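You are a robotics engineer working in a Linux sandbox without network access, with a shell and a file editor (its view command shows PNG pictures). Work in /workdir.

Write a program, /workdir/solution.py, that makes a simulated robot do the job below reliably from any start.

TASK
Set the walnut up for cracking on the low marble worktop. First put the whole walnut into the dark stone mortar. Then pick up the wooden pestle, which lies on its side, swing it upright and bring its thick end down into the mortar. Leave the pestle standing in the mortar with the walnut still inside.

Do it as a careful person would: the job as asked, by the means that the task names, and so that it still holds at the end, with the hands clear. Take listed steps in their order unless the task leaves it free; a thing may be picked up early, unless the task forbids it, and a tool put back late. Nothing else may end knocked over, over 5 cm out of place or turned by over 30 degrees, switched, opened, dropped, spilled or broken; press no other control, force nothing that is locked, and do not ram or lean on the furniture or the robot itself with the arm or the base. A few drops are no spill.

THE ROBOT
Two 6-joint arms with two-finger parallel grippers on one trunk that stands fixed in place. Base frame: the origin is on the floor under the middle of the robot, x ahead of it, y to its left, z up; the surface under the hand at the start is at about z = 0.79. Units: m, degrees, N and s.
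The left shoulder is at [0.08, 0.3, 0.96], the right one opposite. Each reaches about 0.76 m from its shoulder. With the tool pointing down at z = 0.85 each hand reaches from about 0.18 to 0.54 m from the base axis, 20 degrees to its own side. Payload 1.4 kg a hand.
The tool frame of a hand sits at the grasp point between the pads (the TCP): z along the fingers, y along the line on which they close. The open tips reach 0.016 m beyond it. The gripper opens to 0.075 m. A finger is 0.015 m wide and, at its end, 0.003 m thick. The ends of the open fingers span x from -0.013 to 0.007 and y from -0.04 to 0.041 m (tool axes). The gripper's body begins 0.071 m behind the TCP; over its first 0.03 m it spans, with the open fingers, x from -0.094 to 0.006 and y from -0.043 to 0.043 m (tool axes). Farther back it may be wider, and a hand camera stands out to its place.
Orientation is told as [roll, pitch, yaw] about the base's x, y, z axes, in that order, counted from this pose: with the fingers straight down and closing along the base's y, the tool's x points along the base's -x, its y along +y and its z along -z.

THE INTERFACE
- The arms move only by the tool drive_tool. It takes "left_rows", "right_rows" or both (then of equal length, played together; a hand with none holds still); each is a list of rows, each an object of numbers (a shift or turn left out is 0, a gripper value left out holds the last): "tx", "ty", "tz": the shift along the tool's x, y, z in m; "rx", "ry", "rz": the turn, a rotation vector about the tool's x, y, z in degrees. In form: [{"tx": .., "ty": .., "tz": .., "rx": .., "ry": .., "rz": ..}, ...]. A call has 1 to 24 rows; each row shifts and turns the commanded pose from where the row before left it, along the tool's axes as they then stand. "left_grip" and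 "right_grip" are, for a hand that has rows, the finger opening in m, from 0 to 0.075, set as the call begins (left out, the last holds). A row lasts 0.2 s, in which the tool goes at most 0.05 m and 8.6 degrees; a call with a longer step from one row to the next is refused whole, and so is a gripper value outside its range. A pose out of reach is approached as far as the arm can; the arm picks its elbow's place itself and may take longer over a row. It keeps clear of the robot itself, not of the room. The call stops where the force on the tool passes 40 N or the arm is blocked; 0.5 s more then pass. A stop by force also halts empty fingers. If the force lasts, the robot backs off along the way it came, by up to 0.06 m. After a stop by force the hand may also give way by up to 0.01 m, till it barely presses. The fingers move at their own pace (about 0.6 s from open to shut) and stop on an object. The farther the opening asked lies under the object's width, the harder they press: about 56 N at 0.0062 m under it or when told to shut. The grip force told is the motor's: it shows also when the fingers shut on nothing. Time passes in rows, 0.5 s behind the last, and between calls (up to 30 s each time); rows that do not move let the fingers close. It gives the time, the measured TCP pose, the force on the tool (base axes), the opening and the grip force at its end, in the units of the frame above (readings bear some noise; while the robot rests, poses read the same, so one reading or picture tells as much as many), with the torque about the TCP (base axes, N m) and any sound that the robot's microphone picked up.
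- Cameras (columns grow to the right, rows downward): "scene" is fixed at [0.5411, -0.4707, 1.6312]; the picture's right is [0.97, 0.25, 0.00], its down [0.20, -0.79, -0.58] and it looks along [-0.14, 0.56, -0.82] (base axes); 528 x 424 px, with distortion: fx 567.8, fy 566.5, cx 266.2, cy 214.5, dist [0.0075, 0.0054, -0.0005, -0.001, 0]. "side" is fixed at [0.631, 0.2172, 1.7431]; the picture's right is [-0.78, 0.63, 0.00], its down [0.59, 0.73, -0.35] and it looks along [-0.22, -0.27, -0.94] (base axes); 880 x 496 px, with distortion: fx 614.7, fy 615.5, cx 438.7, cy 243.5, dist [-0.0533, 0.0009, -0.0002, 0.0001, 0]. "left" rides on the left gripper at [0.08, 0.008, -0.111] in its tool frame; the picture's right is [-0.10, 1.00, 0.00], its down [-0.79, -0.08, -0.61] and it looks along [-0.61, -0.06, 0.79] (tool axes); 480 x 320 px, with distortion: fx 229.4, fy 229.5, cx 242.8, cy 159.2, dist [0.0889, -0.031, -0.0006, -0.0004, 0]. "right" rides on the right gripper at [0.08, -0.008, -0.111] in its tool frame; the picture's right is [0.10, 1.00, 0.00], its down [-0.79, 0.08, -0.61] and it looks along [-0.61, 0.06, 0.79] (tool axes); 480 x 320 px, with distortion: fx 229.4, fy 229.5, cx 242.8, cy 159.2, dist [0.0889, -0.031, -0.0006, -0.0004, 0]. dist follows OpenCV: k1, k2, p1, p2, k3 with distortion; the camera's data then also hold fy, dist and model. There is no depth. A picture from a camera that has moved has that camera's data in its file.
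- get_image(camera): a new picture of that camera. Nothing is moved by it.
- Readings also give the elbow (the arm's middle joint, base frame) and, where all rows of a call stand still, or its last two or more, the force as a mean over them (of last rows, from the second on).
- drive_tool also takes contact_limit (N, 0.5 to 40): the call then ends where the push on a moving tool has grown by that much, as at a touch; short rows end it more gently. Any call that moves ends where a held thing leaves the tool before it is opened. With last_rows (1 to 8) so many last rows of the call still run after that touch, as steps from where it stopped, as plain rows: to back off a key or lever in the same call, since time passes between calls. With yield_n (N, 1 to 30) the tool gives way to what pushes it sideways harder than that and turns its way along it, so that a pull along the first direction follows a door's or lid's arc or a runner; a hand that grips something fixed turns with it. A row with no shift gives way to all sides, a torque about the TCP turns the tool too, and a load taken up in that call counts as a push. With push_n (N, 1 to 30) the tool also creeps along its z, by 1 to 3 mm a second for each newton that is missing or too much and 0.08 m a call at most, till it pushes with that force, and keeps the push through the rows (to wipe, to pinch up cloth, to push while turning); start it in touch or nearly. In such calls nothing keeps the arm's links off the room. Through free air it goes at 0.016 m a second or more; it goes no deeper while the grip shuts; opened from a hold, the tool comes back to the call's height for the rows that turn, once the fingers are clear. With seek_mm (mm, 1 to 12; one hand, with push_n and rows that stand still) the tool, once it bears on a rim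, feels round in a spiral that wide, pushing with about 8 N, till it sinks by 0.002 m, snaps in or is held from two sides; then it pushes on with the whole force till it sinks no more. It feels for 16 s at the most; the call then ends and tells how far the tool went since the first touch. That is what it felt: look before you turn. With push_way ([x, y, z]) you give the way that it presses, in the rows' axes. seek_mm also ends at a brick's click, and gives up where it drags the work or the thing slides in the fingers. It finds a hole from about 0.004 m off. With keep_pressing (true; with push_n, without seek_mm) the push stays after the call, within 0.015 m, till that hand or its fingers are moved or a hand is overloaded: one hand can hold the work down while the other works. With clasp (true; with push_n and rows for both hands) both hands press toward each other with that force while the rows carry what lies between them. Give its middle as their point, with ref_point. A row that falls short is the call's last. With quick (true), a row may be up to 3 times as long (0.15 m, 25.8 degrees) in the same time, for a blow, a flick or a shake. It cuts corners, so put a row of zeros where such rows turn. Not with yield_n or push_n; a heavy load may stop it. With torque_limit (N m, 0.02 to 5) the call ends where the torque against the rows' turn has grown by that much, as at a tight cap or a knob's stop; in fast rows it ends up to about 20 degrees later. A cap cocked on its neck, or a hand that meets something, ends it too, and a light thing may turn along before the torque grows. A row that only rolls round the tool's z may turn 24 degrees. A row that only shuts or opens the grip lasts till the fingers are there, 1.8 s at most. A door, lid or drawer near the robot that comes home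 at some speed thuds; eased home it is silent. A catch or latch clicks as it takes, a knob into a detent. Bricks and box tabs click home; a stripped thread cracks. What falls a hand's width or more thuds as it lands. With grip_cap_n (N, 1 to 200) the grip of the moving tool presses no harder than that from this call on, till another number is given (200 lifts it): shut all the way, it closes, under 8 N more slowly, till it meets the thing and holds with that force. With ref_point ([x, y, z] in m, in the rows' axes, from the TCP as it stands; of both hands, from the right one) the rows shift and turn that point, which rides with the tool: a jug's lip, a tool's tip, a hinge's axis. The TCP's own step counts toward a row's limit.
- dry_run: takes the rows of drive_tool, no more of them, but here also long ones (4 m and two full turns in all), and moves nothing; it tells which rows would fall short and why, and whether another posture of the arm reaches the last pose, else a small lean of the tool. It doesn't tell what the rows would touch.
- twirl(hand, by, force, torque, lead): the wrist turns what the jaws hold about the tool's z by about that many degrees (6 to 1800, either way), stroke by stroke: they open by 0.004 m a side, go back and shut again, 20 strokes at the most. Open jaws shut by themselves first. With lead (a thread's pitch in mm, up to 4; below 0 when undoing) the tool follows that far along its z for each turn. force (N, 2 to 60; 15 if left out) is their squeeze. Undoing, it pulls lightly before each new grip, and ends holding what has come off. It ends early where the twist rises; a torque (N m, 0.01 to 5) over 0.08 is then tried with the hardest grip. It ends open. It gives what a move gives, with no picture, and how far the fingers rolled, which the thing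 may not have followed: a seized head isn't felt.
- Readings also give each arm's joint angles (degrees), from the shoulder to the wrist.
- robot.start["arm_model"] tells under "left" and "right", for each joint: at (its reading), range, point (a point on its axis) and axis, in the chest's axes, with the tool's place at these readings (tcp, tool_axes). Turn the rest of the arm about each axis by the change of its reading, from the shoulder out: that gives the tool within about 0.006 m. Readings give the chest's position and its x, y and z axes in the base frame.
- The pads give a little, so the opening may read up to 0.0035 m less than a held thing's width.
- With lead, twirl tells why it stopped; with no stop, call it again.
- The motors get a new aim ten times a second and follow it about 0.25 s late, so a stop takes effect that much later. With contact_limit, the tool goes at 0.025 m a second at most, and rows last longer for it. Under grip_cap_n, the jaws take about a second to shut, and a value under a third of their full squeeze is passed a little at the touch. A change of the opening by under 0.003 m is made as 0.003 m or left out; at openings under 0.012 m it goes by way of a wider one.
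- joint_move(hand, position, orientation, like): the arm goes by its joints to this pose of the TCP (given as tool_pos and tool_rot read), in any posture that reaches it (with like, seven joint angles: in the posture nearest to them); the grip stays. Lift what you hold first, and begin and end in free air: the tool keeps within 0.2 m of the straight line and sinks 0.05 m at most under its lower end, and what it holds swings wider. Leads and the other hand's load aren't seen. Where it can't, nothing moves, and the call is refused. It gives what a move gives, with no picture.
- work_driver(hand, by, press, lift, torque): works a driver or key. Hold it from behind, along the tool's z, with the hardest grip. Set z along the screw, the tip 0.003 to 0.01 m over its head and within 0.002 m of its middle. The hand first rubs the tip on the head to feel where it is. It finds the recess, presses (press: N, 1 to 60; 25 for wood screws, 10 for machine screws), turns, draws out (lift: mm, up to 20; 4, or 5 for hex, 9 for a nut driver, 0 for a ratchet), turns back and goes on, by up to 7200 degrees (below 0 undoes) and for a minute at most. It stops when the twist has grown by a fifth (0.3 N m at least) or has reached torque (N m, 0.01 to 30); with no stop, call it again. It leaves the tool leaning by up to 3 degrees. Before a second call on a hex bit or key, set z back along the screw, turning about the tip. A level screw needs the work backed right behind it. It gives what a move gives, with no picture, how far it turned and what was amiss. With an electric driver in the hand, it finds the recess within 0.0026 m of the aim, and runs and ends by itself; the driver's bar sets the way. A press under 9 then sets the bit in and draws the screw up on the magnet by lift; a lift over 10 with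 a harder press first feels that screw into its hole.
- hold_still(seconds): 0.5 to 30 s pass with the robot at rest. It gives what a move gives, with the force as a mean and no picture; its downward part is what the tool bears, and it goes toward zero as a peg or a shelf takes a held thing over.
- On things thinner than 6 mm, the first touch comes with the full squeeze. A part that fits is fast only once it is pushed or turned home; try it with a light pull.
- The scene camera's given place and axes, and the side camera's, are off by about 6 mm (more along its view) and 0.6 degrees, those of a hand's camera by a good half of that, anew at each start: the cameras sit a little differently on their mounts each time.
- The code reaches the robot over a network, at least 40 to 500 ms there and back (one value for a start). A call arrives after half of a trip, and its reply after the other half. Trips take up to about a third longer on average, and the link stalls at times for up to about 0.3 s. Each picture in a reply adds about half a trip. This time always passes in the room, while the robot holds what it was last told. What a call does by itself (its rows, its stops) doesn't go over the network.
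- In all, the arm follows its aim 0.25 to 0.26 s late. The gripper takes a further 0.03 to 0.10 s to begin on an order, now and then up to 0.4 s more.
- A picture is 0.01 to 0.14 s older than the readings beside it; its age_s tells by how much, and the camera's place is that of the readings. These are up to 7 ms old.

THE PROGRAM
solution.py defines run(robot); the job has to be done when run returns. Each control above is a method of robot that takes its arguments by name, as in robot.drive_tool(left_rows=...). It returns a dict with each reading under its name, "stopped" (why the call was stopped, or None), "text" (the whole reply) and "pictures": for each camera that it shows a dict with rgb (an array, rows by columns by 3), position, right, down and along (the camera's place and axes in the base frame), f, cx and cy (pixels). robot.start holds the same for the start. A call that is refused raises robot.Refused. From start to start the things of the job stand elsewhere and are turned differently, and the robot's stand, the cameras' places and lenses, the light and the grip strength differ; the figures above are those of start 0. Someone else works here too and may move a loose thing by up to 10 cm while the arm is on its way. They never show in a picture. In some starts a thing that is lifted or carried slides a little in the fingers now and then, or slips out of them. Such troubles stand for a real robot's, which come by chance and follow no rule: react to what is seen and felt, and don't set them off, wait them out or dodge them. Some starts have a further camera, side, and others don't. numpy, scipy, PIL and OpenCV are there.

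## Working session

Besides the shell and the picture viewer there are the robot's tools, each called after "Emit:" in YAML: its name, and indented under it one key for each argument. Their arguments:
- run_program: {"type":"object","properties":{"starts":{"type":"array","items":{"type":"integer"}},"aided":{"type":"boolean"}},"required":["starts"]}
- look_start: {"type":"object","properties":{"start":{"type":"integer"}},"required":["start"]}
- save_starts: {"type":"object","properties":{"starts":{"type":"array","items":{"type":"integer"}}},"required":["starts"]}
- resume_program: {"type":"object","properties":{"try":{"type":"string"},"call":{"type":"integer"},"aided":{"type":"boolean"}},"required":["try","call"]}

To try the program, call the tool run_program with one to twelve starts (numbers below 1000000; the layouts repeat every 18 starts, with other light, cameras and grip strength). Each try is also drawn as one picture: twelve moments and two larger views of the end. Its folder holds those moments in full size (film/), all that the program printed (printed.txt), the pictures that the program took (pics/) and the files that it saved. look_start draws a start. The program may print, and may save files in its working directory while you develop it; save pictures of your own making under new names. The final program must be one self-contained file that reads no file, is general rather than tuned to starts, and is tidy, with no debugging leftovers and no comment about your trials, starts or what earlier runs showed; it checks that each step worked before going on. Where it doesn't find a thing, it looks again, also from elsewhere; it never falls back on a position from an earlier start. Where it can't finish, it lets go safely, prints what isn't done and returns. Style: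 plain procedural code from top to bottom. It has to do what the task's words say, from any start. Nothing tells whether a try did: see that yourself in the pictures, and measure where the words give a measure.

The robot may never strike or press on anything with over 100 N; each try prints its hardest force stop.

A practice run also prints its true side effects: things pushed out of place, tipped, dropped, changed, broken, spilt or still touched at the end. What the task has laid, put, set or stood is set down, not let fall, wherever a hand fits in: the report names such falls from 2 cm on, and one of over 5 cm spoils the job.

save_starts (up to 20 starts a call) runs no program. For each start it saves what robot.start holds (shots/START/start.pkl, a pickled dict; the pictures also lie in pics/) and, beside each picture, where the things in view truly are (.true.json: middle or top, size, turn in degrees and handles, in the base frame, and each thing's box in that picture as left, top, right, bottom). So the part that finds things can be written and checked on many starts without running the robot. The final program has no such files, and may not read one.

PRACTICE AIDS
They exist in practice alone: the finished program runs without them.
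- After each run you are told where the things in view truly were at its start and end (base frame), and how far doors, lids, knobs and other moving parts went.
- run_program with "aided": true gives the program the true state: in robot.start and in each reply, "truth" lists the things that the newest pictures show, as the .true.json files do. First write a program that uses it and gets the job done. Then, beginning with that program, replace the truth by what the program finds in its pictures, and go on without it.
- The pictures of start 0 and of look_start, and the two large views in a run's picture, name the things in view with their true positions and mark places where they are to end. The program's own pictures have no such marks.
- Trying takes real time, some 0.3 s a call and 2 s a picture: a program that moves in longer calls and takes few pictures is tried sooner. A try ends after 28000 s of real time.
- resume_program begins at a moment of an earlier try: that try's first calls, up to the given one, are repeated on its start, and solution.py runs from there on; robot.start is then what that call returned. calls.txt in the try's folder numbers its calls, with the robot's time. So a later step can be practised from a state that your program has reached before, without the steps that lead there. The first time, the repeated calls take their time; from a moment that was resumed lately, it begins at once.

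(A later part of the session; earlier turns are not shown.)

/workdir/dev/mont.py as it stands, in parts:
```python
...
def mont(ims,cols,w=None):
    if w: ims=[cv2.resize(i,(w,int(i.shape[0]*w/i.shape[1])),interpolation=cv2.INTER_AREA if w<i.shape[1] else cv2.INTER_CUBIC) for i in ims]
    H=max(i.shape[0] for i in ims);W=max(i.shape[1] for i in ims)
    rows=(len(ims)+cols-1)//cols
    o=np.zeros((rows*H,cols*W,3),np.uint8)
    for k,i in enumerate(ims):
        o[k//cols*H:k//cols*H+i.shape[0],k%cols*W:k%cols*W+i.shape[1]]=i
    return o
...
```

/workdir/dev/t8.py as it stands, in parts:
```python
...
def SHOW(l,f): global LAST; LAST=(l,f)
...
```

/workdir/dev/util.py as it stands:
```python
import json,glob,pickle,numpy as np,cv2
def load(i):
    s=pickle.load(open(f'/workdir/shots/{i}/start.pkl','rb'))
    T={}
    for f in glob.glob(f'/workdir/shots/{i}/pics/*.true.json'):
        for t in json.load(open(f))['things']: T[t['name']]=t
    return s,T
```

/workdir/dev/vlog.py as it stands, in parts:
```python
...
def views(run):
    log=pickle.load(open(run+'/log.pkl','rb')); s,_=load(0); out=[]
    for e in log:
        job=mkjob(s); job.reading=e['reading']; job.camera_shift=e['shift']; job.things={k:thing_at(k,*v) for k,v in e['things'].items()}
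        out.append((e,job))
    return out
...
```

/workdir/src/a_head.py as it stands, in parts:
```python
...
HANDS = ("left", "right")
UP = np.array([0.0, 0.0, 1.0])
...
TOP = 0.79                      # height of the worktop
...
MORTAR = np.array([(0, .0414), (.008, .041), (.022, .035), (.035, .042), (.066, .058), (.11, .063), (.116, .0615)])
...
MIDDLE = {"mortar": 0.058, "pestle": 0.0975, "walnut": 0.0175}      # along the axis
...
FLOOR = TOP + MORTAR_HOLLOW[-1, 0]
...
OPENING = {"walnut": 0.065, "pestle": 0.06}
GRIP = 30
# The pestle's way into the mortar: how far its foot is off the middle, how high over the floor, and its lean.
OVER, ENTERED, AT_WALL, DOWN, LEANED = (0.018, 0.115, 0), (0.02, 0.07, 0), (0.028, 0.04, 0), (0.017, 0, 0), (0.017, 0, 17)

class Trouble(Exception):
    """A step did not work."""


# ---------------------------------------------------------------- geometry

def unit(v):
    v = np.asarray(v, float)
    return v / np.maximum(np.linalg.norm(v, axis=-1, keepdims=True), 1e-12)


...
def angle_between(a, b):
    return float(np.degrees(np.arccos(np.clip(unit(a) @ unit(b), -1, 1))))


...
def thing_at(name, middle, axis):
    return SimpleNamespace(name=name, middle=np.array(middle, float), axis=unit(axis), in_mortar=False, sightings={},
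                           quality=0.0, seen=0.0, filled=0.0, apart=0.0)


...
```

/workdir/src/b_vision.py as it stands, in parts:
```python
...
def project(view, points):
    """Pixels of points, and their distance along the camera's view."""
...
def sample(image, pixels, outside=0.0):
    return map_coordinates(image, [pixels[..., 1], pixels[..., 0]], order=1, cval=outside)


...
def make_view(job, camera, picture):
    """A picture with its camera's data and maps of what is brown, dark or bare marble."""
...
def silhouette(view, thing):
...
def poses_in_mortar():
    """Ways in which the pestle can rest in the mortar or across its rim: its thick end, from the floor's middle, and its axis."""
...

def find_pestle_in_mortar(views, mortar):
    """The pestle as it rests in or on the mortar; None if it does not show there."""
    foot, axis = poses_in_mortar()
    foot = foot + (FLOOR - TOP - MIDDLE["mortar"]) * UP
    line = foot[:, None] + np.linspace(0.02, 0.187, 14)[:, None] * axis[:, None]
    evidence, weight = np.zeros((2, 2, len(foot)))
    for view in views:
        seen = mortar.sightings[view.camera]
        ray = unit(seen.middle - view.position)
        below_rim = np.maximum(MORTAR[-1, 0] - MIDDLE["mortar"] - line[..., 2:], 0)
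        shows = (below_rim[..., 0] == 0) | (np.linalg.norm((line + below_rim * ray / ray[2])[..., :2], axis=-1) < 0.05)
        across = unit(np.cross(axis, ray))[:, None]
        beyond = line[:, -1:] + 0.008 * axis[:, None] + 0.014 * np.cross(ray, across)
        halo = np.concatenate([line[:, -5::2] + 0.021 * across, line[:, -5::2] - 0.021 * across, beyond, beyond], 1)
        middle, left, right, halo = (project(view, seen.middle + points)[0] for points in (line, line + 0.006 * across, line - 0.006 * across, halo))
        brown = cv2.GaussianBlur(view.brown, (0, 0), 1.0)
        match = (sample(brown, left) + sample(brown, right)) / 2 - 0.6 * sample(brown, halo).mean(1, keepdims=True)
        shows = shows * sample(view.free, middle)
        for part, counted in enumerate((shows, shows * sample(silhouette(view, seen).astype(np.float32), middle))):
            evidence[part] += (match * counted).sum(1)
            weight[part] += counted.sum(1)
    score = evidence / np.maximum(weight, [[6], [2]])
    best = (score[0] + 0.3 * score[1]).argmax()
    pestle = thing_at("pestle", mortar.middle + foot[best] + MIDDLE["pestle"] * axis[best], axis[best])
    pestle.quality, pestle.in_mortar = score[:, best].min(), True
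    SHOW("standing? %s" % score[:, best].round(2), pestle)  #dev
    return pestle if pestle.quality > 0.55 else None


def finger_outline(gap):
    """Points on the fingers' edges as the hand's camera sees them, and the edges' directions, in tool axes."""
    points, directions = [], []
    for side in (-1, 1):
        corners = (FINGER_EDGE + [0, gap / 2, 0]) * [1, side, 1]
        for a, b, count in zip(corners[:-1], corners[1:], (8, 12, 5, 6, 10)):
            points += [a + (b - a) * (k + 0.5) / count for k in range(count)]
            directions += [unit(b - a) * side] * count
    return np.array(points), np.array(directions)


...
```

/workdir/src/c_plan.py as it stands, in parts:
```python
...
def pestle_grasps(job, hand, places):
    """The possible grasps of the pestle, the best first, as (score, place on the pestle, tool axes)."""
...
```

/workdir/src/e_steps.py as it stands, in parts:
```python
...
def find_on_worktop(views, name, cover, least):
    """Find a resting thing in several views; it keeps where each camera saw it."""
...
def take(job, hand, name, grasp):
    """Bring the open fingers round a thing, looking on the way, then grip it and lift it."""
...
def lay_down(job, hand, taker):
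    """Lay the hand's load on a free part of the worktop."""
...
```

```bash
cd /workdir && cat src/e_steps.py; cat dev/dbg.py dev/build.sh dev/tr.sh dev/vlog.py dev/t8.py; ls runs dev
```

```text
# ---------------------------------------------------------------- finding the things

def fixed_views(job):
    return [look(job, camera) for camera in job.robot.start["pictures"] if camera not in HANDS]


def find_on_worktop(views, name, cover, least):
    """Find a resting thing in several views; it keeps where each camera saw it."""
    fits = {view.camera: find_in_view(view, name, cover=cover) for view in views}
    fits = {camera: fit for camera, fit in fits.items() if fit is not None and certainty(fit) > least}
    for camera, fit in fits.items(): SHOW(camera, fit)  #dev
    if not fits:
        return None
    best = max(fits.values(), key=certainty)
    fits = {camera: fit for camera, fit in fits.items() if np.linalg.norm(fit.middle - best.middle) < 0.04}
    x, y, _ = np.average([fit.middle for fit in fits.values()], 0, [certainty(fit) for fit in fits.values()])
    thing = resting(name, x, y, np.degrees(np.arctan2(best.axis[1], best.axis[0])))
    thing.sightings = fits
    return thing


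def find_thing(job, views, name, least):
    """Find a thing on the worktop or in the mortar."""
    if name == "mortar":
        return find_on_worktop(views, name, [], least)
    mortar = job.things["mortar"]
    if name == "pestle":
        standing = find_pestle_in_mortar([view for view in views if view.camera in mortar.sightings], mortar)
        return standing or find_on_worktop(views, name, [mortar], least)
    cover = [job.things["pestle"]] if "pestle" in job.things else []
    inside = [find_walnut_in_mortar(view, mortar.sightings[view.camera], cover) for view in views if view.camera in mortar.sightings]
    inside = [walnut for walnut in inside if walnut is not None]
    for walnut in inside: NOTE("inside", walnut.middle.round(3), round(walnut.quality, 2), round(walnut.seen, 2))  #dev
    if not inside:
        return find_on_worktop(views, name, [mortar] + cover, least)
    shift = np.average([walnut.middle for walnut in inside], 0, [walnut.seen for walnut in inside])
    walnut = thing_at(name, np.r_[mortar.middle[:2], FLOOR + REST_HEIGHT[name]] + shift, heading(0.0))
    walnut.in_mortar = True
    return walnut


def look_around(job, name):
    """Give views from other places, one place after another, while a thing is sought."""
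    places = [(np.array([x, y, TOP]), 90) for x, y in ((.5, -.15), (.5, .15), (.68, -.15), (.68, .15), (.55, -.4), (.5, .33))]
    if name != "mortar":
        places.insert(0, (np.r_[job.things["mortar"].middle[:2], FLOOR], 28))
    for point, steepness in places:
        hand = next(iter(job.loads), "left" if point[1] > 0 else "right")
        hand = other(hand) if job.loads else hand
        try:
            travel(job, hand, *plan_view(job, hand, point, 0.3, steepness))
        except Trouble as trouble:
            print("Cannot look from there: %s." % trouble)
            continue
        views = [look(job, hand)] + fixed_views(job)
        if name != "mortar":
            mortar = job.things["mortar"]
            mortar.sightings[hand] = find_in_view(views[0], "mortar", mortar.middle, 0.06) or mortar
        yield views
        park(job, hand)


def locate(job, views, name):
    """Find a thing in these views, or else from other places."""
    thing = find_thing(job, views, name, 0.3)
    if thing is None:
        for views in look_around(job, name):
            thing = find_thing(job, views, name, 0.25)
            if thing is not None:
                break
        else:
            raise Lost("the %s is not to be found" % name)
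    job.things[name] = thing
    SHOW("located %s" % thing.in_mortar, thing)  #dev


def inspect(job, hand, name, distance):
    """Look at a thing with the hand's camera from nearby."""
    thing = job.things[name]
    travel(job, hand, *plan_view(job, hand, thing.middle + (0.05 * UP if name == "mortar" else 0), distance))
    fit = find_in_view(look(job, hand), name, thing.middle, 0.14)
    SHOW("close", fit)  #dev
    if fit is None or np.linalg.norm(fit.middle - thing.middle) > 0.04:
        raise Trouble("the %s is no longer where it was seen" % name)
    fit.sightings = {**thing.sightings, hand: fit}
    job.things[name] = fit


def mortar_in_place(job, views):
    """Whether the views that show the mortar show it where they last did."""
    cover = [in_room(load, *tool_pose(job, hand)) for hand, load in job.loads.items()]
    sightings, verdicts = job.things["mortar"].sightings, []
    for view in views:
        if view.camera in sightings:
            fit = fit_resting(view, sightings[view.camera], 0.01, cover)
            SHOW("still? %s %.3f" % (view.camera, np.linalg.norm(fit.middle - sightings[view.camera].middle)), fit)  #dev
            if fit.seen > 0.4:
                verdicts.append(fit.quality > 0.5 and np.linalg.norm(fit.middle - sightings[view.camera].middle) < 0.012)
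    return any(verdicts) or not verdicts


# ---------------------------------------------------------------- taking and laying down

def turn_of(thing):
    """The turn about the vertical that a grasp has to follow."""
    return turn(UP, np.degrees(np.arctan2(thing.axis[1], thing.axis[0])) if thing.name == "pestle" else 0.0)


def follow(job, hand, name):
    """Correct a lying thing's place by the hand's camera on the way to it."""
    before = job.things[name]
    fit = fit_resting(look(job, hand), before, 0.012)
    SHOW("follow", fit)  #dev
    if fit.quality < 0.45 or fit.filled < 0.55 or np.linalg.norm(fit.middle - before.middle) > 0.025:
        raise Trouble("the %s is no longer where it was seen" % name)
    job.things[name] = fit


def see_load(job, hand):
    """Find by the hand's camera how its load lies between the fingers."""
    pos, axes = tool_pose(job, hand)
    load, view = job.loads[hand], look(job, hand)
    view.pivot = None
    if load.name == "walnut":
        fit = fit_outline(view, in_room(load, pos, axes), axes @ np.diag([0.006, 0.001, 0.006]), np.diag([20, 20, 20]), 0.01)
        fit.axis = axes @ load.axis
    else:
        guesses = [thing_at(load.name, PAD + swing @ (load.middle - PAD), swing @ load.axis)
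                   for swing in (turn([0, 1, 0], degrees) for degrees in (0, -15, -30))]
        fits = [fit_outline(view, in_room(guess, pos, axes), axes @ np.diag([0.004, 0.001, 0.003]), axes @ np.diag([0.01, 5, 1]), 0.008)
                for guess in guesses]
        fit = max(fits, key=lambda fit: fit.quality + 0.1 * (fit is fits[0]))
        NOTE([(round(f.quality, 2), round(angle_between(f.axis, axes @ load.axis))) for f in fits])  #dev
    SHOW("held", fit)  #dev
    if fit.quality > 0.55:
        job.loads[hand] = in_tool(fit, pos, axes)
    NOTE("load", load.middle.round(4), load.axis.round(3), "->", job.loads[hand].middle.round(4), job.loads[hand].axis.round(3))  #dev


def take(job, hand, name, grasp):
    """Bring the open fingers round a thing, looking on the way, then grip it and lift it."""
    score, place, axes = grasp
    if score == -np.inf:
        raise Trouble("the %s hand cannot get at the %s" % (hand, name))
    lying = not job.things[name].in_mortar
    own_axes = turn_of(job.things[name]).T @ axes
    set_fingers(job, hand, OPENING[name] if lying else OPEN)
    for stage, back in enumerate((0.05, 0.022, 0.0, 0.0)):
        axes = turn_of(job.things[name]) @ own_axes
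        pos = grasp_position(along_axis(job.things[name], place), axes) + back * approach_way(axes)
        if stage == 0:
            travel(job, hand, pos, axes)
            if not mortar_in_place(job, fixed_views(job)):
                raise Trouble("the mortar has been moved")
        elif np.linalg.norm(tool_pose(job, hand)[0] - pos) > 0.006:
            move(job, hand, pos, axes, 0.008)
        else:
            continue
        if lying:
            follow(job, hand, name)
    NOTE("target", grasp_position(along_axis(job.things[name], place), axes).round(4), tool_pose(job, hand)[0])  #dev

    set_fingers(job, hand, 0, GRIP)
    if not 0.016 < finger_gap(job, hand) < 0.04:
        raise Trouble("the %s hand missed the %s" % (hand, name))
    pos, axes = tool_pose(job, hand)
    load = in_tool(job.things.pop(name), pos, axes)
    axis = load.axis if name == "pestle" else np.cross(axes[2], [0, -1, 0])
    job.loads[hand] = thing_at(name, load.middle * [1, 0, 1], axis * [1, 0, 1])
    move(job, hand, *raised(job, hand, pos, axes, 0.05))
    see_load(job, hand)


def let_go(job, hand):
    """Open the fingers, first by a little so that the load comes to rest, and back away from it."""
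    load = job.loads.pop(hand)
    job.things[load.name] = in_room(load, *tool_pose(job, hand))
    set_fingers(job, hand, finger_gap(job, hand) + 0.008)
    set_fingers(job, hand, OPENING[load.name])
    pos, axes = tool_pose(job, hand)
    move(job, hand, pos + 0.065 * approach_way(axes), axes)


def lay_down(job, hand, taker):
    """Lay the hand's load on a free part of the worktop."""
    pos, axes = plan_rest(job, hand, job.loads[hand], taker)
    NOTE("rest", DBG, pos.round(4))  #dev
    travel(job, hand, pos + 0.03 * UP, axes)
    press_down(job, hand, 18)
    PEEK(job, "laid")  #dev
    if abs(tool_pose(job, hand)[0][2] - pos[2]) > 0.018:
        raise Trouble("the %s did not come down on the worktop" % job.loads[hand].name)
    let_go(job, hand)


# ---------------------------------------------------------------- the job

def put_walnut_in(job):
    """Take the walnut, lower it into the mortar as far as the hand fits, and let it go."""
    hand = min(HANDS, key=lambda h: plan_walnut_release(job, h, PAD)[2] - 0.02 * plan_walnut_grasp(job, h)[0])
    inspect(job, hand, "walnut", 0.26)
    take(job, hand, "walnut", plan_walnut_grasp(job, hand))
    for _ in range(3):
        locate(job, fixed_views(job), "mortar")
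        inspect(job, hand, "mortar", 0.22)
        see_load(job, hand)
        pos, axes, height = plan_walnut_release(job, hand, job.loads[hand].middle)
        NOTE("release", height, DBG, pos.round(4))  #dev
        if height == np.inf:
            raise Trouble("the %s hand cannot reach into the mortar" % hand)
        clear = RIM + 0.035 - height
        travel(job, hand, *raised(job, hand, pos, axes, clear))
        if mortar_in_place(job, [look(job, hand)] + fixed_views(job)):
            break
    else:
        raise Trouble("the mortar does not stay in place")
    for share in (0.6, 0.25, 0.0):
        move(job, hand, *raised(job, hand, pos, axes, share * clear), 0.007)
    PEEK(job, "at release")  #dev
    del job.loads[hand]
    set_fingers(job, hand, finger_gap(job, hand) + 0.01)
    move(job, hand, *raised(job, hand, *tool_pose(job, hand), clear + 0.015))


def sight_pestle(job, hand, views):
    """Correct the held pestle's pose by how the fixed cameras show it over the mortar."""
    mortar, (pos, axes) = job.things["mortar"], tool_pose(job, hand)
    expected, fits = in_room(job.loads[hand], pos, axes), []
    for view in views:
        if view.camera in mortar.sightings:
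            offset = mortar.sightings[view.camera].middle - np.r_[mortar.middle[:2], TOP + REST_HEIGHT["mortar"]]
            view.free = np.maximum(view.free, cv2.dilate((view.brown > 0.8).astype(np.float32), np.ones((9, 9), np.uint8)))
            guess = thing_at("pestle", expected.middle + offset - SAG * UP, expected.axis)
            fit = fit_outline(view, guess, np.diag([0.012, 0.012, 0.004]), np.diag([4, 4, 0.01]), 0.025)
            SHOW("sighted " + view.camera, fit)  #dev
            fit.middle -= offset
            fits += [fit] if fit.quality > 0.55 and fit.seen > 0.35 else []
    if fits:
        weights = [(fit.quality * fit.seen) ** 2 for fit in fits]
        seen = thing_at("pestle", np.average([fit.middle for fit in fits], 0, weights), np.average([fit.axis for fit in fits], 0, weights))
        RELATE(job, expected, seen)  #dev
        job.loads[hand] = in_tool(seen, pos, axes)


def foot_of(job, hand):
    return along_axis(in_room(job.loads[hand], *tool_pose(job, hand)), 0.0)


def lower_pestle(job, hand, azimuth, side):
    """Lower the thick end along the mortar's wall and edge the walnut aside; gives its height over the floor."""
    for stage in (ENTERED, AT_WALL):
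        move(job, hand, *stand_pose(job, job.loads[hand], azimuth, side, stage), 0.008)
    press_down(job, hand, 20)
    PEEK(job, "first touch %s" % (foot_of(job, hand) - np.r_[job.things["mortar"].middle[:2], FLOOR]).round(3))  #dev
    for _ in range(3):
        if foot_of(job, hand)[2] < FLOOR + 0.006:
            break
        press_down(job, hand, 12, -0.005 * heading(side))
        PEEK(job, "slid %s" % (foot_of(job, hand) - np.r_[job.things["mortar"].middle[:2], FLOOR]).round(3))  #dev
    return foot_of(job, hand)[2] - FLOOR


def stand_pestle(job, hand):
    """Swing the held pestle upright, bring it down in the mortar beside the walnut, and lean it on the rim."""
    avoid = 60 * (job.things["walnut"].middle - job.things["mortar"].middle) * [1, 1, 0]
    for _ in range(5):
        score, azimuth, side = plan_stand(job, hand, job.loads[hand], avoid)
        NOTE("stand", round(score, 2), DBG, avoid.round(2))  #dev
        if score == -np.inf:
            raise Trouble("the pestle cannot be stood in the mortar as it is held")
        travel(job, hand, *stand_pose(job, job.loads[hand], azimuth, side, OVER))
        views = fixed_views(job)
        if not mortar_in_place(job, views):
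            locate(job, views, "mortar")
            continue
        sight_pestle(job, hand, views)
        settle(job, hand, *stand_pose(job, job.loads[hand], azimuth, side, OVER), within=0.012)
        if lower_pestle(job, hand, azimuth, side) < 0.013:
            break
        pos, axes = tool_pose(job, hand)
        move(job, hand, pos + 0.1 * UP, axes)
        avoid = 1.5 * heading(side)
    else:
        raise Trouble("the pestle does not reach the mortar's floor")

    pos, axes = tool_pose(job, hand)
    foot = foot_of(job, hand)
    lean = Rotation.align_vectors([leaning(LEANED[2] - 2, heading(side))], [axes @ job.loads[hand].axis])[0].as_matrix()
    move(job, hand, foot + lean @ (pos - foot) + 0.008 * UP, lean @ axes, 0.005)
    PEEK(job, "leaned")  #dev
    let_go(job, hand)
    PEEK(job, "let go")  #dev


def put_pestle_in(job):
    """Take the pestle and stand it in the mortar; where it lies awkwardly for that, lay it nearer first."""
    def ease(hand):
        return pestle_grasps(job, hand, (0.1, 0.14, 0.16))[:1] or [(-3.0,)]

    stander = max(HANDS, key=lambda h: plan_stand(job, h, pestle_in_hand(WAIST, 0))[0] + ease(h)[0][0])
    hand = stander if ease(stander)[0][0] > -3 else other(stander)
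    if job.things["pestle"].in_mortar:
        grasp = plan_pestle_grasp(job, hand)
    else:
        for wanted in (5.5, 4.5, -np.inf):
            inspect(job, hand, "pestle", 0.27)
            grasp = plan_pestle_grasp(job, hand)
            NOTE("grasp", grasp[:2], grasp[2] is not None and angle_between(grasp[2][:, 2], -UP))  #dev
            if hand == stander and grasp[0] >= wanted:
                break
            take(job, hand, "pestle", (pestle_grasps(job, hand, (0.09, 0.1, 0.115)) + [grasp])[0])
            lay_down(job, hand, stander)
            if hand != stander:
                return
    take(job, hand, "pestle", grasp)
    stand_pestle(job, hand)
    job.pestle_set = True


def clear_hands(job):
    """Set down whatever is still held, open the fingers and take both hands out of the way."""
    for hand in HANDS:
        if hand in job.loads:
            lay_down(job, hand, hand)
        if finger_gap(job, hand) < 0.035:
            set_fingers(job, hand, 0.05)
        park(job, hand)


def next_step(job):
    """See how things stand and give the step that comes next; None when the job is done."""
    views = fixed_views(job)
    TELL("survey")  #dev
    locate(job, views, "mortar")
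    locate(job, views, "pestle")
    pestle, walnut = job.things["pestle"], job.things.get("walnut")
    if pestle.in_mortar and walnut is not None and walnut.in_mortar:
        walnut = find_thing(job, views, "walnut", 0.5) or walnut      # the pestle may hide it
        job.things["walnut"] = walnut
    else:
        locate(job, views, "walnut")
    if not job.things["walnut"].in_mortar:
        return put_walnut_in
    if pestle.in_mortar and job.pestle_set and angle_between(pestle.axis, UP) < 33:
        return None
    job.pestle_set = False
    return put_pestle_in


def run(robot):
    job = SimpleNamespace(robot=robot, reading=robot.start, things={}, loads={}, pestle_set=False,
                          bare=np.zeros(GRID_X.shape, bool), camera_shift={hand: np.zeros(3) for hand in HANDS},
                          arms={hand: arm_geometry(robot.start, hand) for hand in HANDS})
    job.homes = {hand: tool_pose(job, hand) for hand in HANDS}
    for hand in HANDS:
        job.camera_shift[hand] = calibrate_camera(job, make_view(job, hand, robot.start["pictures"][hand]))[0]

    for _ in range(12):
        try:
            clear_hands(job)
            step = next_step(job)
            if step is None:
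                print("The walnut is in the mortar and the pestle stands in it.")
                return
            step(job)
        except Lost as trouble:
            print("Giving up: %s." % trouble)
            break
        except (Trouble, robot.Refused) as trouble:
            print("Trying again: %s." % trouble)
            NOTE("TROUBLE", trouble)  #dev
    print("Not done.")
SAG = 0.008
class Lost(Trouble): pass
import pickle
NM={'mortar':'stone mortar','walnut':'walnut','pestle':'pestle'}
LOG=[]; CALLS=[0]; TRUTH={}; LINES=[]
def NOTE(*a): LINES.append(' '.join(str(x) for x in a).replace('np.float64',''))
def _truth(r):
    tr=r.get('truth',[]); tr=tr.get('things',[]) if isinstance(tr,dict) else tr
    for t in tr: TRUTH[t['name']]=t
def TRACE(job,hand,rows,options):
    r=job.reading; CALLS[0]+=1
    NOTE('    c%d t%.0f %s n%d %s -> %s %s gap %.4f F%s %s'%(CALLS[0],r['t'],hand[0],len(rows),{k:np.round(v,3).tolist() for k,v in options.items()} or '',r[hand+'_tool_pos'],r[hand+'_tool_rot'],r[hand+'_finger_gap'],r[hand+'_ft_force'],r['stopped'] or ''),
      *[l[:160] for l in r['text'].split('\n') if 'reach' in l or 'sound' in l or 'heard' in l or 'push' in l])
def look(job,camera):
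    r=job.robot.get_image(camera=camera); CALLS[0]+=1
    _truth(r)
    LOG.append(dict(camera=camera,picture=r['pictures'][camera],reading={k:v for k,v in job.reading.items() if k not in('pictures','text')},shift=dict(job.camera_shift),truth=dict(TRUTH),things={k:(v.middle,v.axis) for k,v in job.things.items() if v is not None}))
    return make_view(job,camera,r['pictures'][camera])
def SHOW(label,fit):
    if fit is None: NOTE(label,'none #%d'%(len(LOG)-1)); return
    t=TRUTH.get(NM[fit.name]); 
    NOTE(label,'#%d'%(len(LOG)-1),fit.name,fit.middle.round(4),fit.axis.round(2),'q %.2f seen %.2f fill %.2f apart %.2f strain %.1f'%(fit.quality,fit.seen,fit.filled,fit.apart,fit.strain) if hasattr(fit,'strain') else 'q %.2f'%fit.quality, '' if t is None else 'vs truth %s'%((fit.middle-t['centre'])*1e3).round(0))
    if LOG: LOG[-1].setdefault('fits',[]).append((fit.name,fit.middle,fit.axis))
def TELL(label):
    NOTE('TRUE',label,'#%d'%(len(LOG)-1),*['%s %s y%s t%s z%s |'%(n,t['centre'],t.get('yaw'),t.get('tilt'),t.get('foot_top_z')) for n in NM for t in [TRUTH.get(NM[n])] if t])
def SAVE():
    pickle.dump(LOG,open('log.pkl','wb')); open('trace.txt','w').write('\n'.join(LINES)+'\n')
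def PEEK(job,label):
    if TRUTH: look(job,'scene'); TELL(label)
    else: NOTE(label)
def RELATE(job,expected,seen):
    m=np.r_[job.things['mortar'].middle[:2],TOP+0.058]
    if TRUTH:
        t=np.array(TRUTH['pestle']['centre'])-TRUTH['stone mortar']['centre']
        NOTE('  relative error: kin',((expected.middle-m-t)*1e3).round(),'seen',((seen.middle-m-t)*1e3).round(),'tilt kin %.1f seen %.1f true %s'%(angle_between(expected.axis,UP),angle_between(seen.axis,UP),TRUTH['pestle']['tilt']))
    else: NOTE('  seen-kin',((seen.middle-expected.middle)*1e3).round(),'tilt kin %.1f seen %.1f'%(angle_between(expected.axis,UP),angle_between(seen.axis,UP)))
_run=run
def run(robot):
    try: _run(robot)
    finally: SAVE()
cd /workdir; cat src/a_head.py src/b_vision.py src/c_plan.py src/d_move.py src/e_steps.py dev/dbg.py > solution.py; python3 -c "import ast;ast.parse(open('solution.py').read())"
# tr.sh run [pattern-from] : trace without drive lines
grep -v "^    c\|^  travel" runs/$1/trace.txt | sed 's/ y[-0-9.]* t/ t/g; s/ z\[[^]]*\]//g' | cut -c1-${2:-190}
import sys,pickle; sys.path.insert(0,'dev')
from tfind import *
def views(run):
    log=pickle.load(open(run+'/log.pkl','rb')); s,_=load(0); out=[]
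    for e in log:
        job=mkjob(s); job.reading=e['reading']; job.camera_shift=e['shift']; job.things={k:thing_at(k,*v) for k,v in e['things'].items()}
        out.append((e,job))
    return out
if __name__=='__main__':
    ims=[]
    for a in sys.argv[1:]:
        run,ks=a.split(':'); V=views('runs/'+run)
        for k in (eval(ks+',') if ks else range(len(V))):
            e,job=V[k]; v=make_view(job,e['camera'],e['picture']); fits=[thing_at(*f) for f in e.get('fits',[])]
            im=draw(v,fits,None if e['camera'] in HANDS else np.array(job.things['mortar'].middle)+[0,0,.06] if 'mortar' in job.things else None,half=110,size=400)[:400]
            if e['camera'] not in HANDS: im=im[50:317] if im.shape[0]==400 else im[:267]
            cv2.putText(im,'%s #%d %s'%(run,k,e['camera']),(3,14),0,.45,(0,255,255)); ims.append(im)
    cv2.imwrite('dev/a.png',mont(ims,4))
import sys,glob; sys.path.insert(0,'dev')
from vlog import *
def SHOW(l,f): global LAST; LAST=(l,f)
# every fixed view of given runs in which both hands are parked: standing test, one camera at a time
for run in sys.argv[1:]:
    V=views('runs/'+run); done=set()
    for k,(e,job) in enumerate(V):
        T=e['truth']; 
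        if e['camera'] in HANDS or 'pestle' not in T: continue
        if max(abs(abs(e['reading'][h+'_tool_pos'][1])-.3) for h in HANDS)>.03: continue
        key=(e['camera'],tuple(T['pestle']['centre']),tuple(T['walnut']['centre']) if 'walnut' in T else 0)
        if key in done: continue
        done.add(key)
        v=make_view(job,e['camera'],e['picture']); m=find_in_view(v,'mortar',T['stone mortar']['centre'],.05)
        if m is None: print(run,k,'no mortar'); continue
        M=resting('mortar',*m.middle[:2]); M.sightings={v.camera:m}; t0=time.time()
        import tfind; tfind.SHOW=SHOW
        find_pestle_in_mortar([v],M); l,f=LAST
        print(run,k,e['camera'],'true tilt',T['pestle']['tilt'],l,'tilt %.0f'%angle_between(f.axis,UP),'rel err',((f.middle-M.middle-np.array(T['pestle']['centre'])+T['stone mortar']['centre'])*1e3).round(),'%.1fs'%(time.time()-t0))
dev:
__pycache__
a.png
b.png
build.sh
bx.sh
c.png
cal.py
crop.py
dbg.py
exp1.py
exp_head.py
grip.py
kin.py
maps.py
mont.py
o1.txt
o2.txt
p.png
prof.py
s.png
stats.py
t2.py
t3.py
t4.py
t5.py
t6.py
t7.py
t8.py
tfind.py
tplan.py
tr.sh
util.py
vlog.py

runs:
003_start0
005_start0
005_start4
006_start0
006_start4
007_start0
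008_start0
009_start0
009_start1
009_start2
```

```bash
cd /workdir && cat dev/tfind.py | head -60; python3 - <<'E'
import sys; sys.path.insert(0,'dev')
from vlog import *
ims=[]
for run in ('009_start0','009_start1','009_start2'):
    V=views('runs/'+run)
    got={}
    for k,(e,job) in enumerate(V):
        if e['camera'] not in HANDS: got[e['camera']]=k
    for cam,k in got.items():
        e,job=V[k]; v=make_view(job,cam,e['picture'])
        c=project(v,np.array(e['truth']['stone mortar']['centre'])+[0,0,.07])[0].astype(int)
        def crop(a): 
            a=cv2.copyMakeBorder(a,100,100,100,100,0); return cv2.resize(a[c[1]+20:c[1]+180,c[0]+20:c[0]+180],(320,320),interpolation=cv2.INTER_NEAREST)
        ims.append(crop(v.rgb[...,::-1].astype(np.uint8)))
        ims.append(crop((np.dstack([v.free*.3,v.brown*(1-v.red),v.red*v.brown])*255).astype(np.uint8)))
cv2.imwrite('dev/a.png',mont(ims,4))
E
```

```text
import sys,time; sys.path.insert(0,'dev')
from util import *; from mont import mont
exec(open('src/a_head.py').read()+open('src/b_vision.py').read())
def mkjob(s): return SimpleNamespace(loads={},bare=np.zeros(GRID_X.shape,bool),reading=s,arms={h:arm_geometry(s,h) for h in HANDS},camera_shift={h:np.zeros(3) for h in HANDS})
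NM={'mortar':'stone mortar','walnut':'walnut','pestle':'pestle'}
if __name__=='__main__':
  ids=eval(sys.argv[1]); E={n:[] for n in NM}; Q={n:[] for n in NM}; F={n:[] for n in NM}; t0=time.time()
  for i in ids:
    s,T=load(i); job=mkjob(s)
    if i==0:
        for h in HANDS:
            p,R=tool_pose(job,h); q,sp=inverse(job.arms[h],p,R); print(q.round(1),sp,s[h+'_joint angles'])
            q=np.array([20,30,60,-20,35,70.]); p,R,_,_=forward(job.arms[h],q); print(inverse(job.arms[h],p,R))
    for c in ['scene','side']:
        if c not in s['pictures']: continue
        v=make_view(job,c,s['pictures'][c]); cover=[]
        for n in ['mortar','pestle','walnut']:
            DEBUG_FITS.clear(); f=find_in_view(v,n,cover=cover); tr=np.array(T[NM[n]]['centre'])
            if n!='walnut' and f: cover=cover+[f]
            for g in DEBUG_FITS:
                if g.quality>0 and np.linalg.norm(g.middle-tr)>0.05: F[n].append((round(g.quality,2),round(g.seen,2),round(float(g.filled),2),round(g.apart,2),round(certainty(g),2),i,c))
            if f is None or np.linalg.norm(f.middle-tr)>0.04 or (n=='pestle' and f.axis[0]<0.99):
                print(i,c,n,'MISS' if f is None else ('BAD',(f.middle-tr).round(3),f.axis.round(2)),[(round(g.quality,2),round(g.seen,2),round(float(g.filled),2),round(g.apart,2)) for g in DEBUG_FITS if g.quality>0 and np.linalg.norm(g.middle-tr)<0.04])
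            else: E[n].append(f.middle-tr); Q[n].append((f.quality,f.seen,f.filled,f.apart,certainty(f)))
  for n in NM:
    e=np.array(E[n])*1e3; print(n,len(e),'mean',e.mean(0).round(1),'sd',e.std(0).round(1),'max',np.abs(e).max(0).round(1),'Qmin',np.min(Q[n],0).round(2),'Qmed',np.median(Q[n],0).round(2))
    print('   false',[tuple(map(lambda a:round(float(a),2) if not isinstance(a,(str,int)) else a,x)) for x in sorted(F[n],key=lambda x:-x[4])[:4]])
  print(time.time()-t0)
def draw(v,things,centre=None,half=60,size=420):
    im=(255*(v.rgb[...,::-1]/255)**.55).astype(np.uint8); im[v.free<.5,0]//=2
    if centre is None: k=size/im.shape[1]; o=np.zeros(2); im=cv2.resize(im,None,fx=k,fy=k,interpolation=cv2.INTER_AREA)
    else:
        m=project(v,centre)[0].astype(int); o=m-half; k=size/2/half
        im=cv2.resize(cv2.copyMakeBorder(im,half,half,half,half,0)[m[1]:m[1]+2*half,m[0]:m[0]+2*half],(size,size),interpolation=cv2.INTER_CUBIC)
    for t,col in zip(things,[(0,0,255),(0,255,0),(255,0,0),(0,255,255),(255,0,255),(255,255,0)]*3):
        for q in outline_points(v,t)[1]: cv2.circle(im,tuple(((q-o+.5)*k-.5).round().astype(int).tolist()),1,col,-1)
    return im
```

View /workdir/dev/a.png

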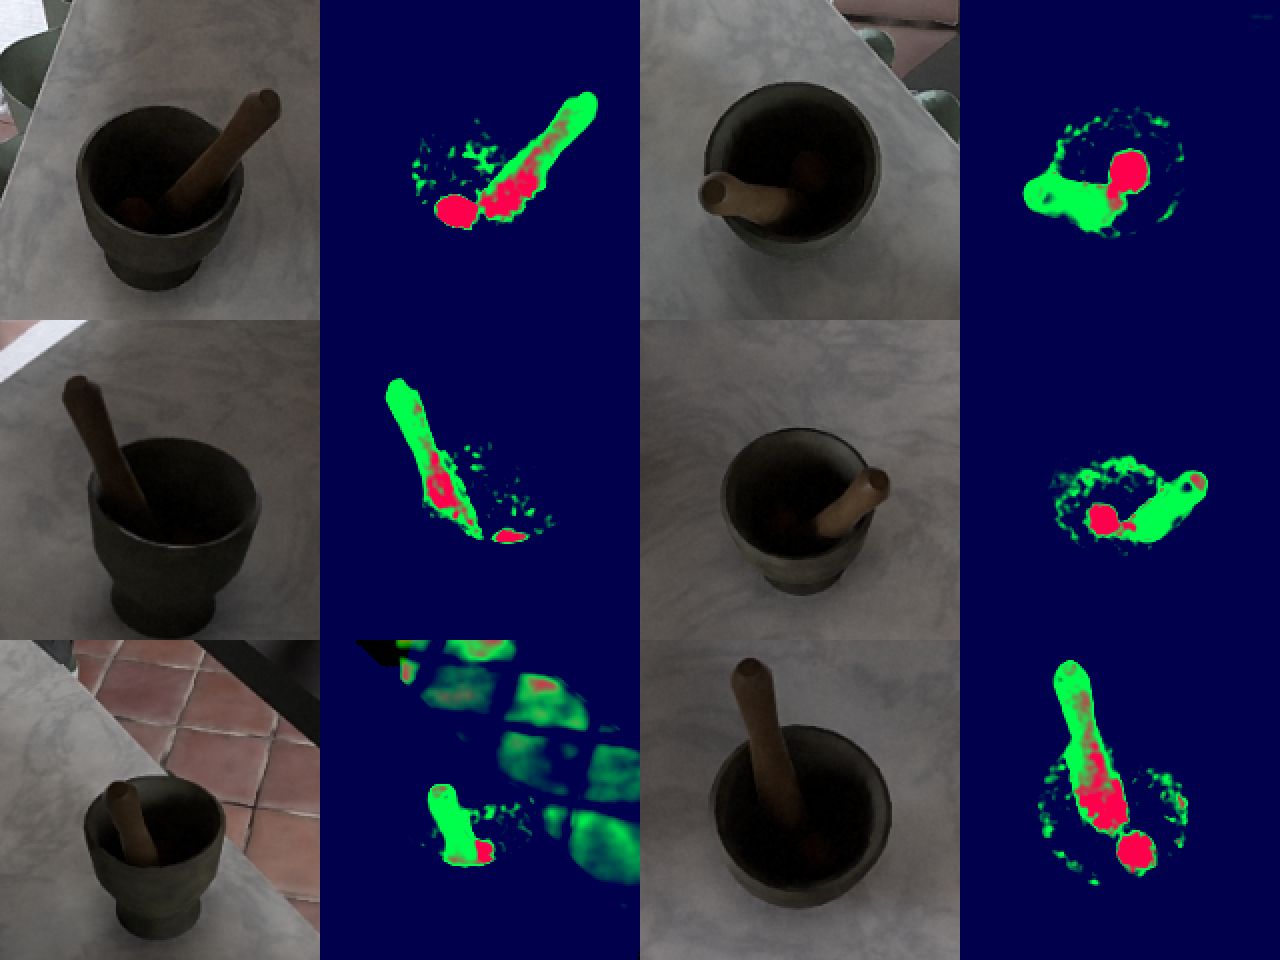

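```bash
cd /workdir && python3 - <<'E'
s=open('src/b_vision.py').read()
a=s.index('def find_pestle_in_mortar'); b=s.index('def finger_outline')
s=s[:a]+'''def find_pestle_in_mortar(views, mortar):
    """The pestle as it rests in or on the mortar; None if it does not show there.

    It has to show both above the rim and against the mortar itself.
    """
    foot, axis = poses_in_mortar()
    foot = foot + (FLOOR - TOP - MIDDLE["mortar"]) * UP
    line = foot[:, None] + np.linspace(0.02, 0.187, 14)[:, None] * axis[:, None]
    below_rim = np.maximum(MORTAR[-1, 0] - MIDDLE["mortar"] - line[..., 2], 0)
    evidence, weight = np.zeros((2, 2, len(foot)))
    for view in views:
        seen = mortar.sightings[view.camera]
        ray = unit(seen.middle - view.position)
        across = unit(np.cross(axis, ray))[:, None]
        beyond = line[:, -1:] + 0.008 * axis[:, None] + 0.014 * np.cross(ray, across)
        halo = np.concatenate([line[:, -5::2] + 0.021 * across, line[:, -5::2] - 0.021 * across, beyond, beyond], 1)
        middle, left, right, halo = (project(view, seen.middle + points)[0]
                                     for points in (line, line + 0.006 * across, line - 0.006 * across, halo))
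        at_rim = line + below_rim[..., None] * ray / ray[2]
        shows = ((below_rim == 0) | (np.linalg.norm(at_rim[..., :2], axis=-1) < 0.05)) * sample(view.free, middle)
        wood = view.brown * (1 - 0.7 * view.red) * np.clip((view.light - 0.1) / 0.1, 0, 1)
        parts = ((wood, below_rim == 0), (view.brown, sample(silhouette(view, seen).astype(np.float32), middle)))
        for part, (colour, counted) in enumerate(parts):
            colour = cv2.GaussianBlur(colour, (0, 0), 1.0)
            match = (sample(colour, left) + sample(colour, right)) / 2 - 0.6 * sample(colour, halo).mean(1, keepdims=True)
            evidence[part] += (match * shows * counted).sum(1)
            weight[part] += (shows * counted).sum(1)
    score = evidence / np.maximum(weight, [[5], [2]])
    best = (score[0] + 0.5 * score[1] + 0.15 * axis[:, 2] + 0.01 * evidence.sum(0) / max(len(views), 1)).argmax()
    pestle = thing_at("pestle", mortar.middle + foot[best] + MIDDLE["pestle"] * axis[best], axis[best])
    pestle.quality, pestle.in_mortar = score[:, best].min(), True
    SHOW("standing? %s" % score[:, best].round(2), pestle)  #dev
    return pestle if pestle.quality > 0.55 else None


'''+s[b:]
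open('src/b_vision.py','w').write(s)
E
python3 dev/t8.py 009_start0 009_start1 009_start2
```

```text
009_start0 0 scene true tilt 92 standing? [0.   0.63] tilt 32 rel err [ -77. -185.   96.] 0.0s
009_start0 1 side true tilt 92 standing? [0.   0.38] tilt 8 rel err [ -61. -119.  110.] 0.0s
009_start0 18 scene true tilt 92 standing? [0.   0.99] tilt 26 rel err [ -77. -188.  101.] 0.0s
009_start0 19 side true tilt 92 standing? [0.   0.83] tilt 5 rel err [ -67. -121.  111.] 0.0s
009_start0 41 scene true tilt 18 standing? [0.8  0.99] tilt 17 rel err [ 3.  8. -1.] 0.0s
009_start0 42 side true tilt 18 standing? [0.94 0.95] tilt 14 rel err [3. 0. 0.] 0.0s
009_start1 0 scene true tilt 92 standing? [0.2  0.02] tilt 29 rel err [  40. -159.   99.] 0.0s
009_start1 1 side true tilt 92 standing? [0.   0.31] tilt 2 rel err [  96. -194.  111.] 0.0s
009_start1 18 scene true tilt 92 standing? [0.18 0.04] tilt 2 rel err [  45. -197.  111.] 0.0s
009_start1 19 side true tilt 92 standing? [0.   0.63] tilt 11 rel err [  31. -181.  109.] 0.0s
009_start1 40 scene true tilt 19 standing? [0.66 0.89] tilt 17 rel err [-5.  3. -1.] 0.0s
009_start1 41 side true tilt 19 standing? [0.94 0.92] tilt 17 rel err [ 1. -5. -1.] 0.0s
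009_start2 0 scene true tilt 92 standing? [0.18 0.01] tilt 20 rel err [-152. -208.  105.] 0.0s
009_start2 1 side true tilt 92 standing? [0.   0.52] tilt 8 rel err [-143. -192.  110.] 0.0s
009_start2 17 scene true tilt 92 standing? [-0.    0.53] tilt 41 rel err [ -91. -163.   93.] 0.0s
009_start2 18 side true tilt 92 standing? [0.   0.72] tilt 5 rel err [-138. -201.  111.] 0.0s
009_start2 40 scene true tilt 19 standing? [0.96 0.96] tilt 17 rel err [ 1.  4. -1.] 0.0s
009_start2 41 side true tilt 19 standing? [0.85 1.  ] tilt 14 rel err [3. 2. 0.] 0.0s
```

```bash
cd /workdir && python3 - <<'E'
s=open('src/e_steps.py').read()
s=s.replace('''        standing = find_pestle_in_mortar([view for view in views if view.camera in mortar.sightings], mortar)
        return standing or find_on_worktop(views, name, [mortar], least)
''','''        lying = find_on_worktop(views, name, [mortar], least)
        if lying is not None and max(fit.seen for fit in lying.sightings.values()) > 0.75:
            return lying
        return find_pestle_in_mortar([view for view in views if view.camera in mortar.sightings], mortar) or lying
''')
s=s.replace('''SAG = 0.008
class Lost(Trouble): pass
''','')
s=s.replace('''def clear_hands(job):''','''def take_pestle_out(job):
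    """Lay the pestle back on the worktop, to make way for the walnut."""
    grasps = {hand: (pestle_grasps(job, hand, (0.14, 0.16)) + [(-np.inf, None, None)])[0] for hand in HANDS}
    hand = max(HANDS, key=lambda h: grasps[h][0])
    take(job, hand, "pestle", grasps[hand])
    lay_down(job, hand, hand)


def clear_hands(job):''')
s=s.replace('''    if not job.things["walnut"].in_mortar:
        return put_walnut_in
    if pestle.in_mortar and job.pestle_set and angle_between(pestle.axis, UP) < 33:
        return None
    job.pestle_set = False
    return put_pestle_in
''','''    job.pestle_set &= pestle.in_mortar and angle_between(pestle.axis, UP) < 40
    if not job.things["walnut"].in_mortar:
        return take_pestle_out if pestle.in_mortar else put_walnut_in
    return None if job.pestle_set else put_pestle_in
''')
s=s.replace('''    print("Not done.")
''','''    give_up(job)
''')
s=s.replace('''def run(robot):''','''def give_up(job):
    """Leave the hands empty and clear, and say what is not done."""
    try:
        clear_hands(job)
    except (Trouble, job.robot.Refused) as trouble:
        print("The hands could not be cleared: %s." % trouble)
    if "walnut" in job.things and job.things["walnut"].in_mortar:
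        print("Not done: the walnut is in the mortar, but the pestle has not been seen standing in it.")
    else:
        print("Not done: the walnut has not been seen in the mortar, nor has the pestle been stood on it.")


def run(robot):''')
open('src/e_steps.py','w').write(s)
s=open('src/a_head.py').read()
s=s.replace('''GRIP = 30
''','''GRIP = 30
SAG = 0.006                     # how much lower than read a loaded hand hangs
''')
s=s.replace('''    """A step did not work."""
''','''    """A step did not work."""


class Lost(Trouble):
    """A thing is nowhere to be seen."""
''')
open('src/a_head.py','w').write(s)
E
sh dev/build.sh
```

```text
(no output)
```

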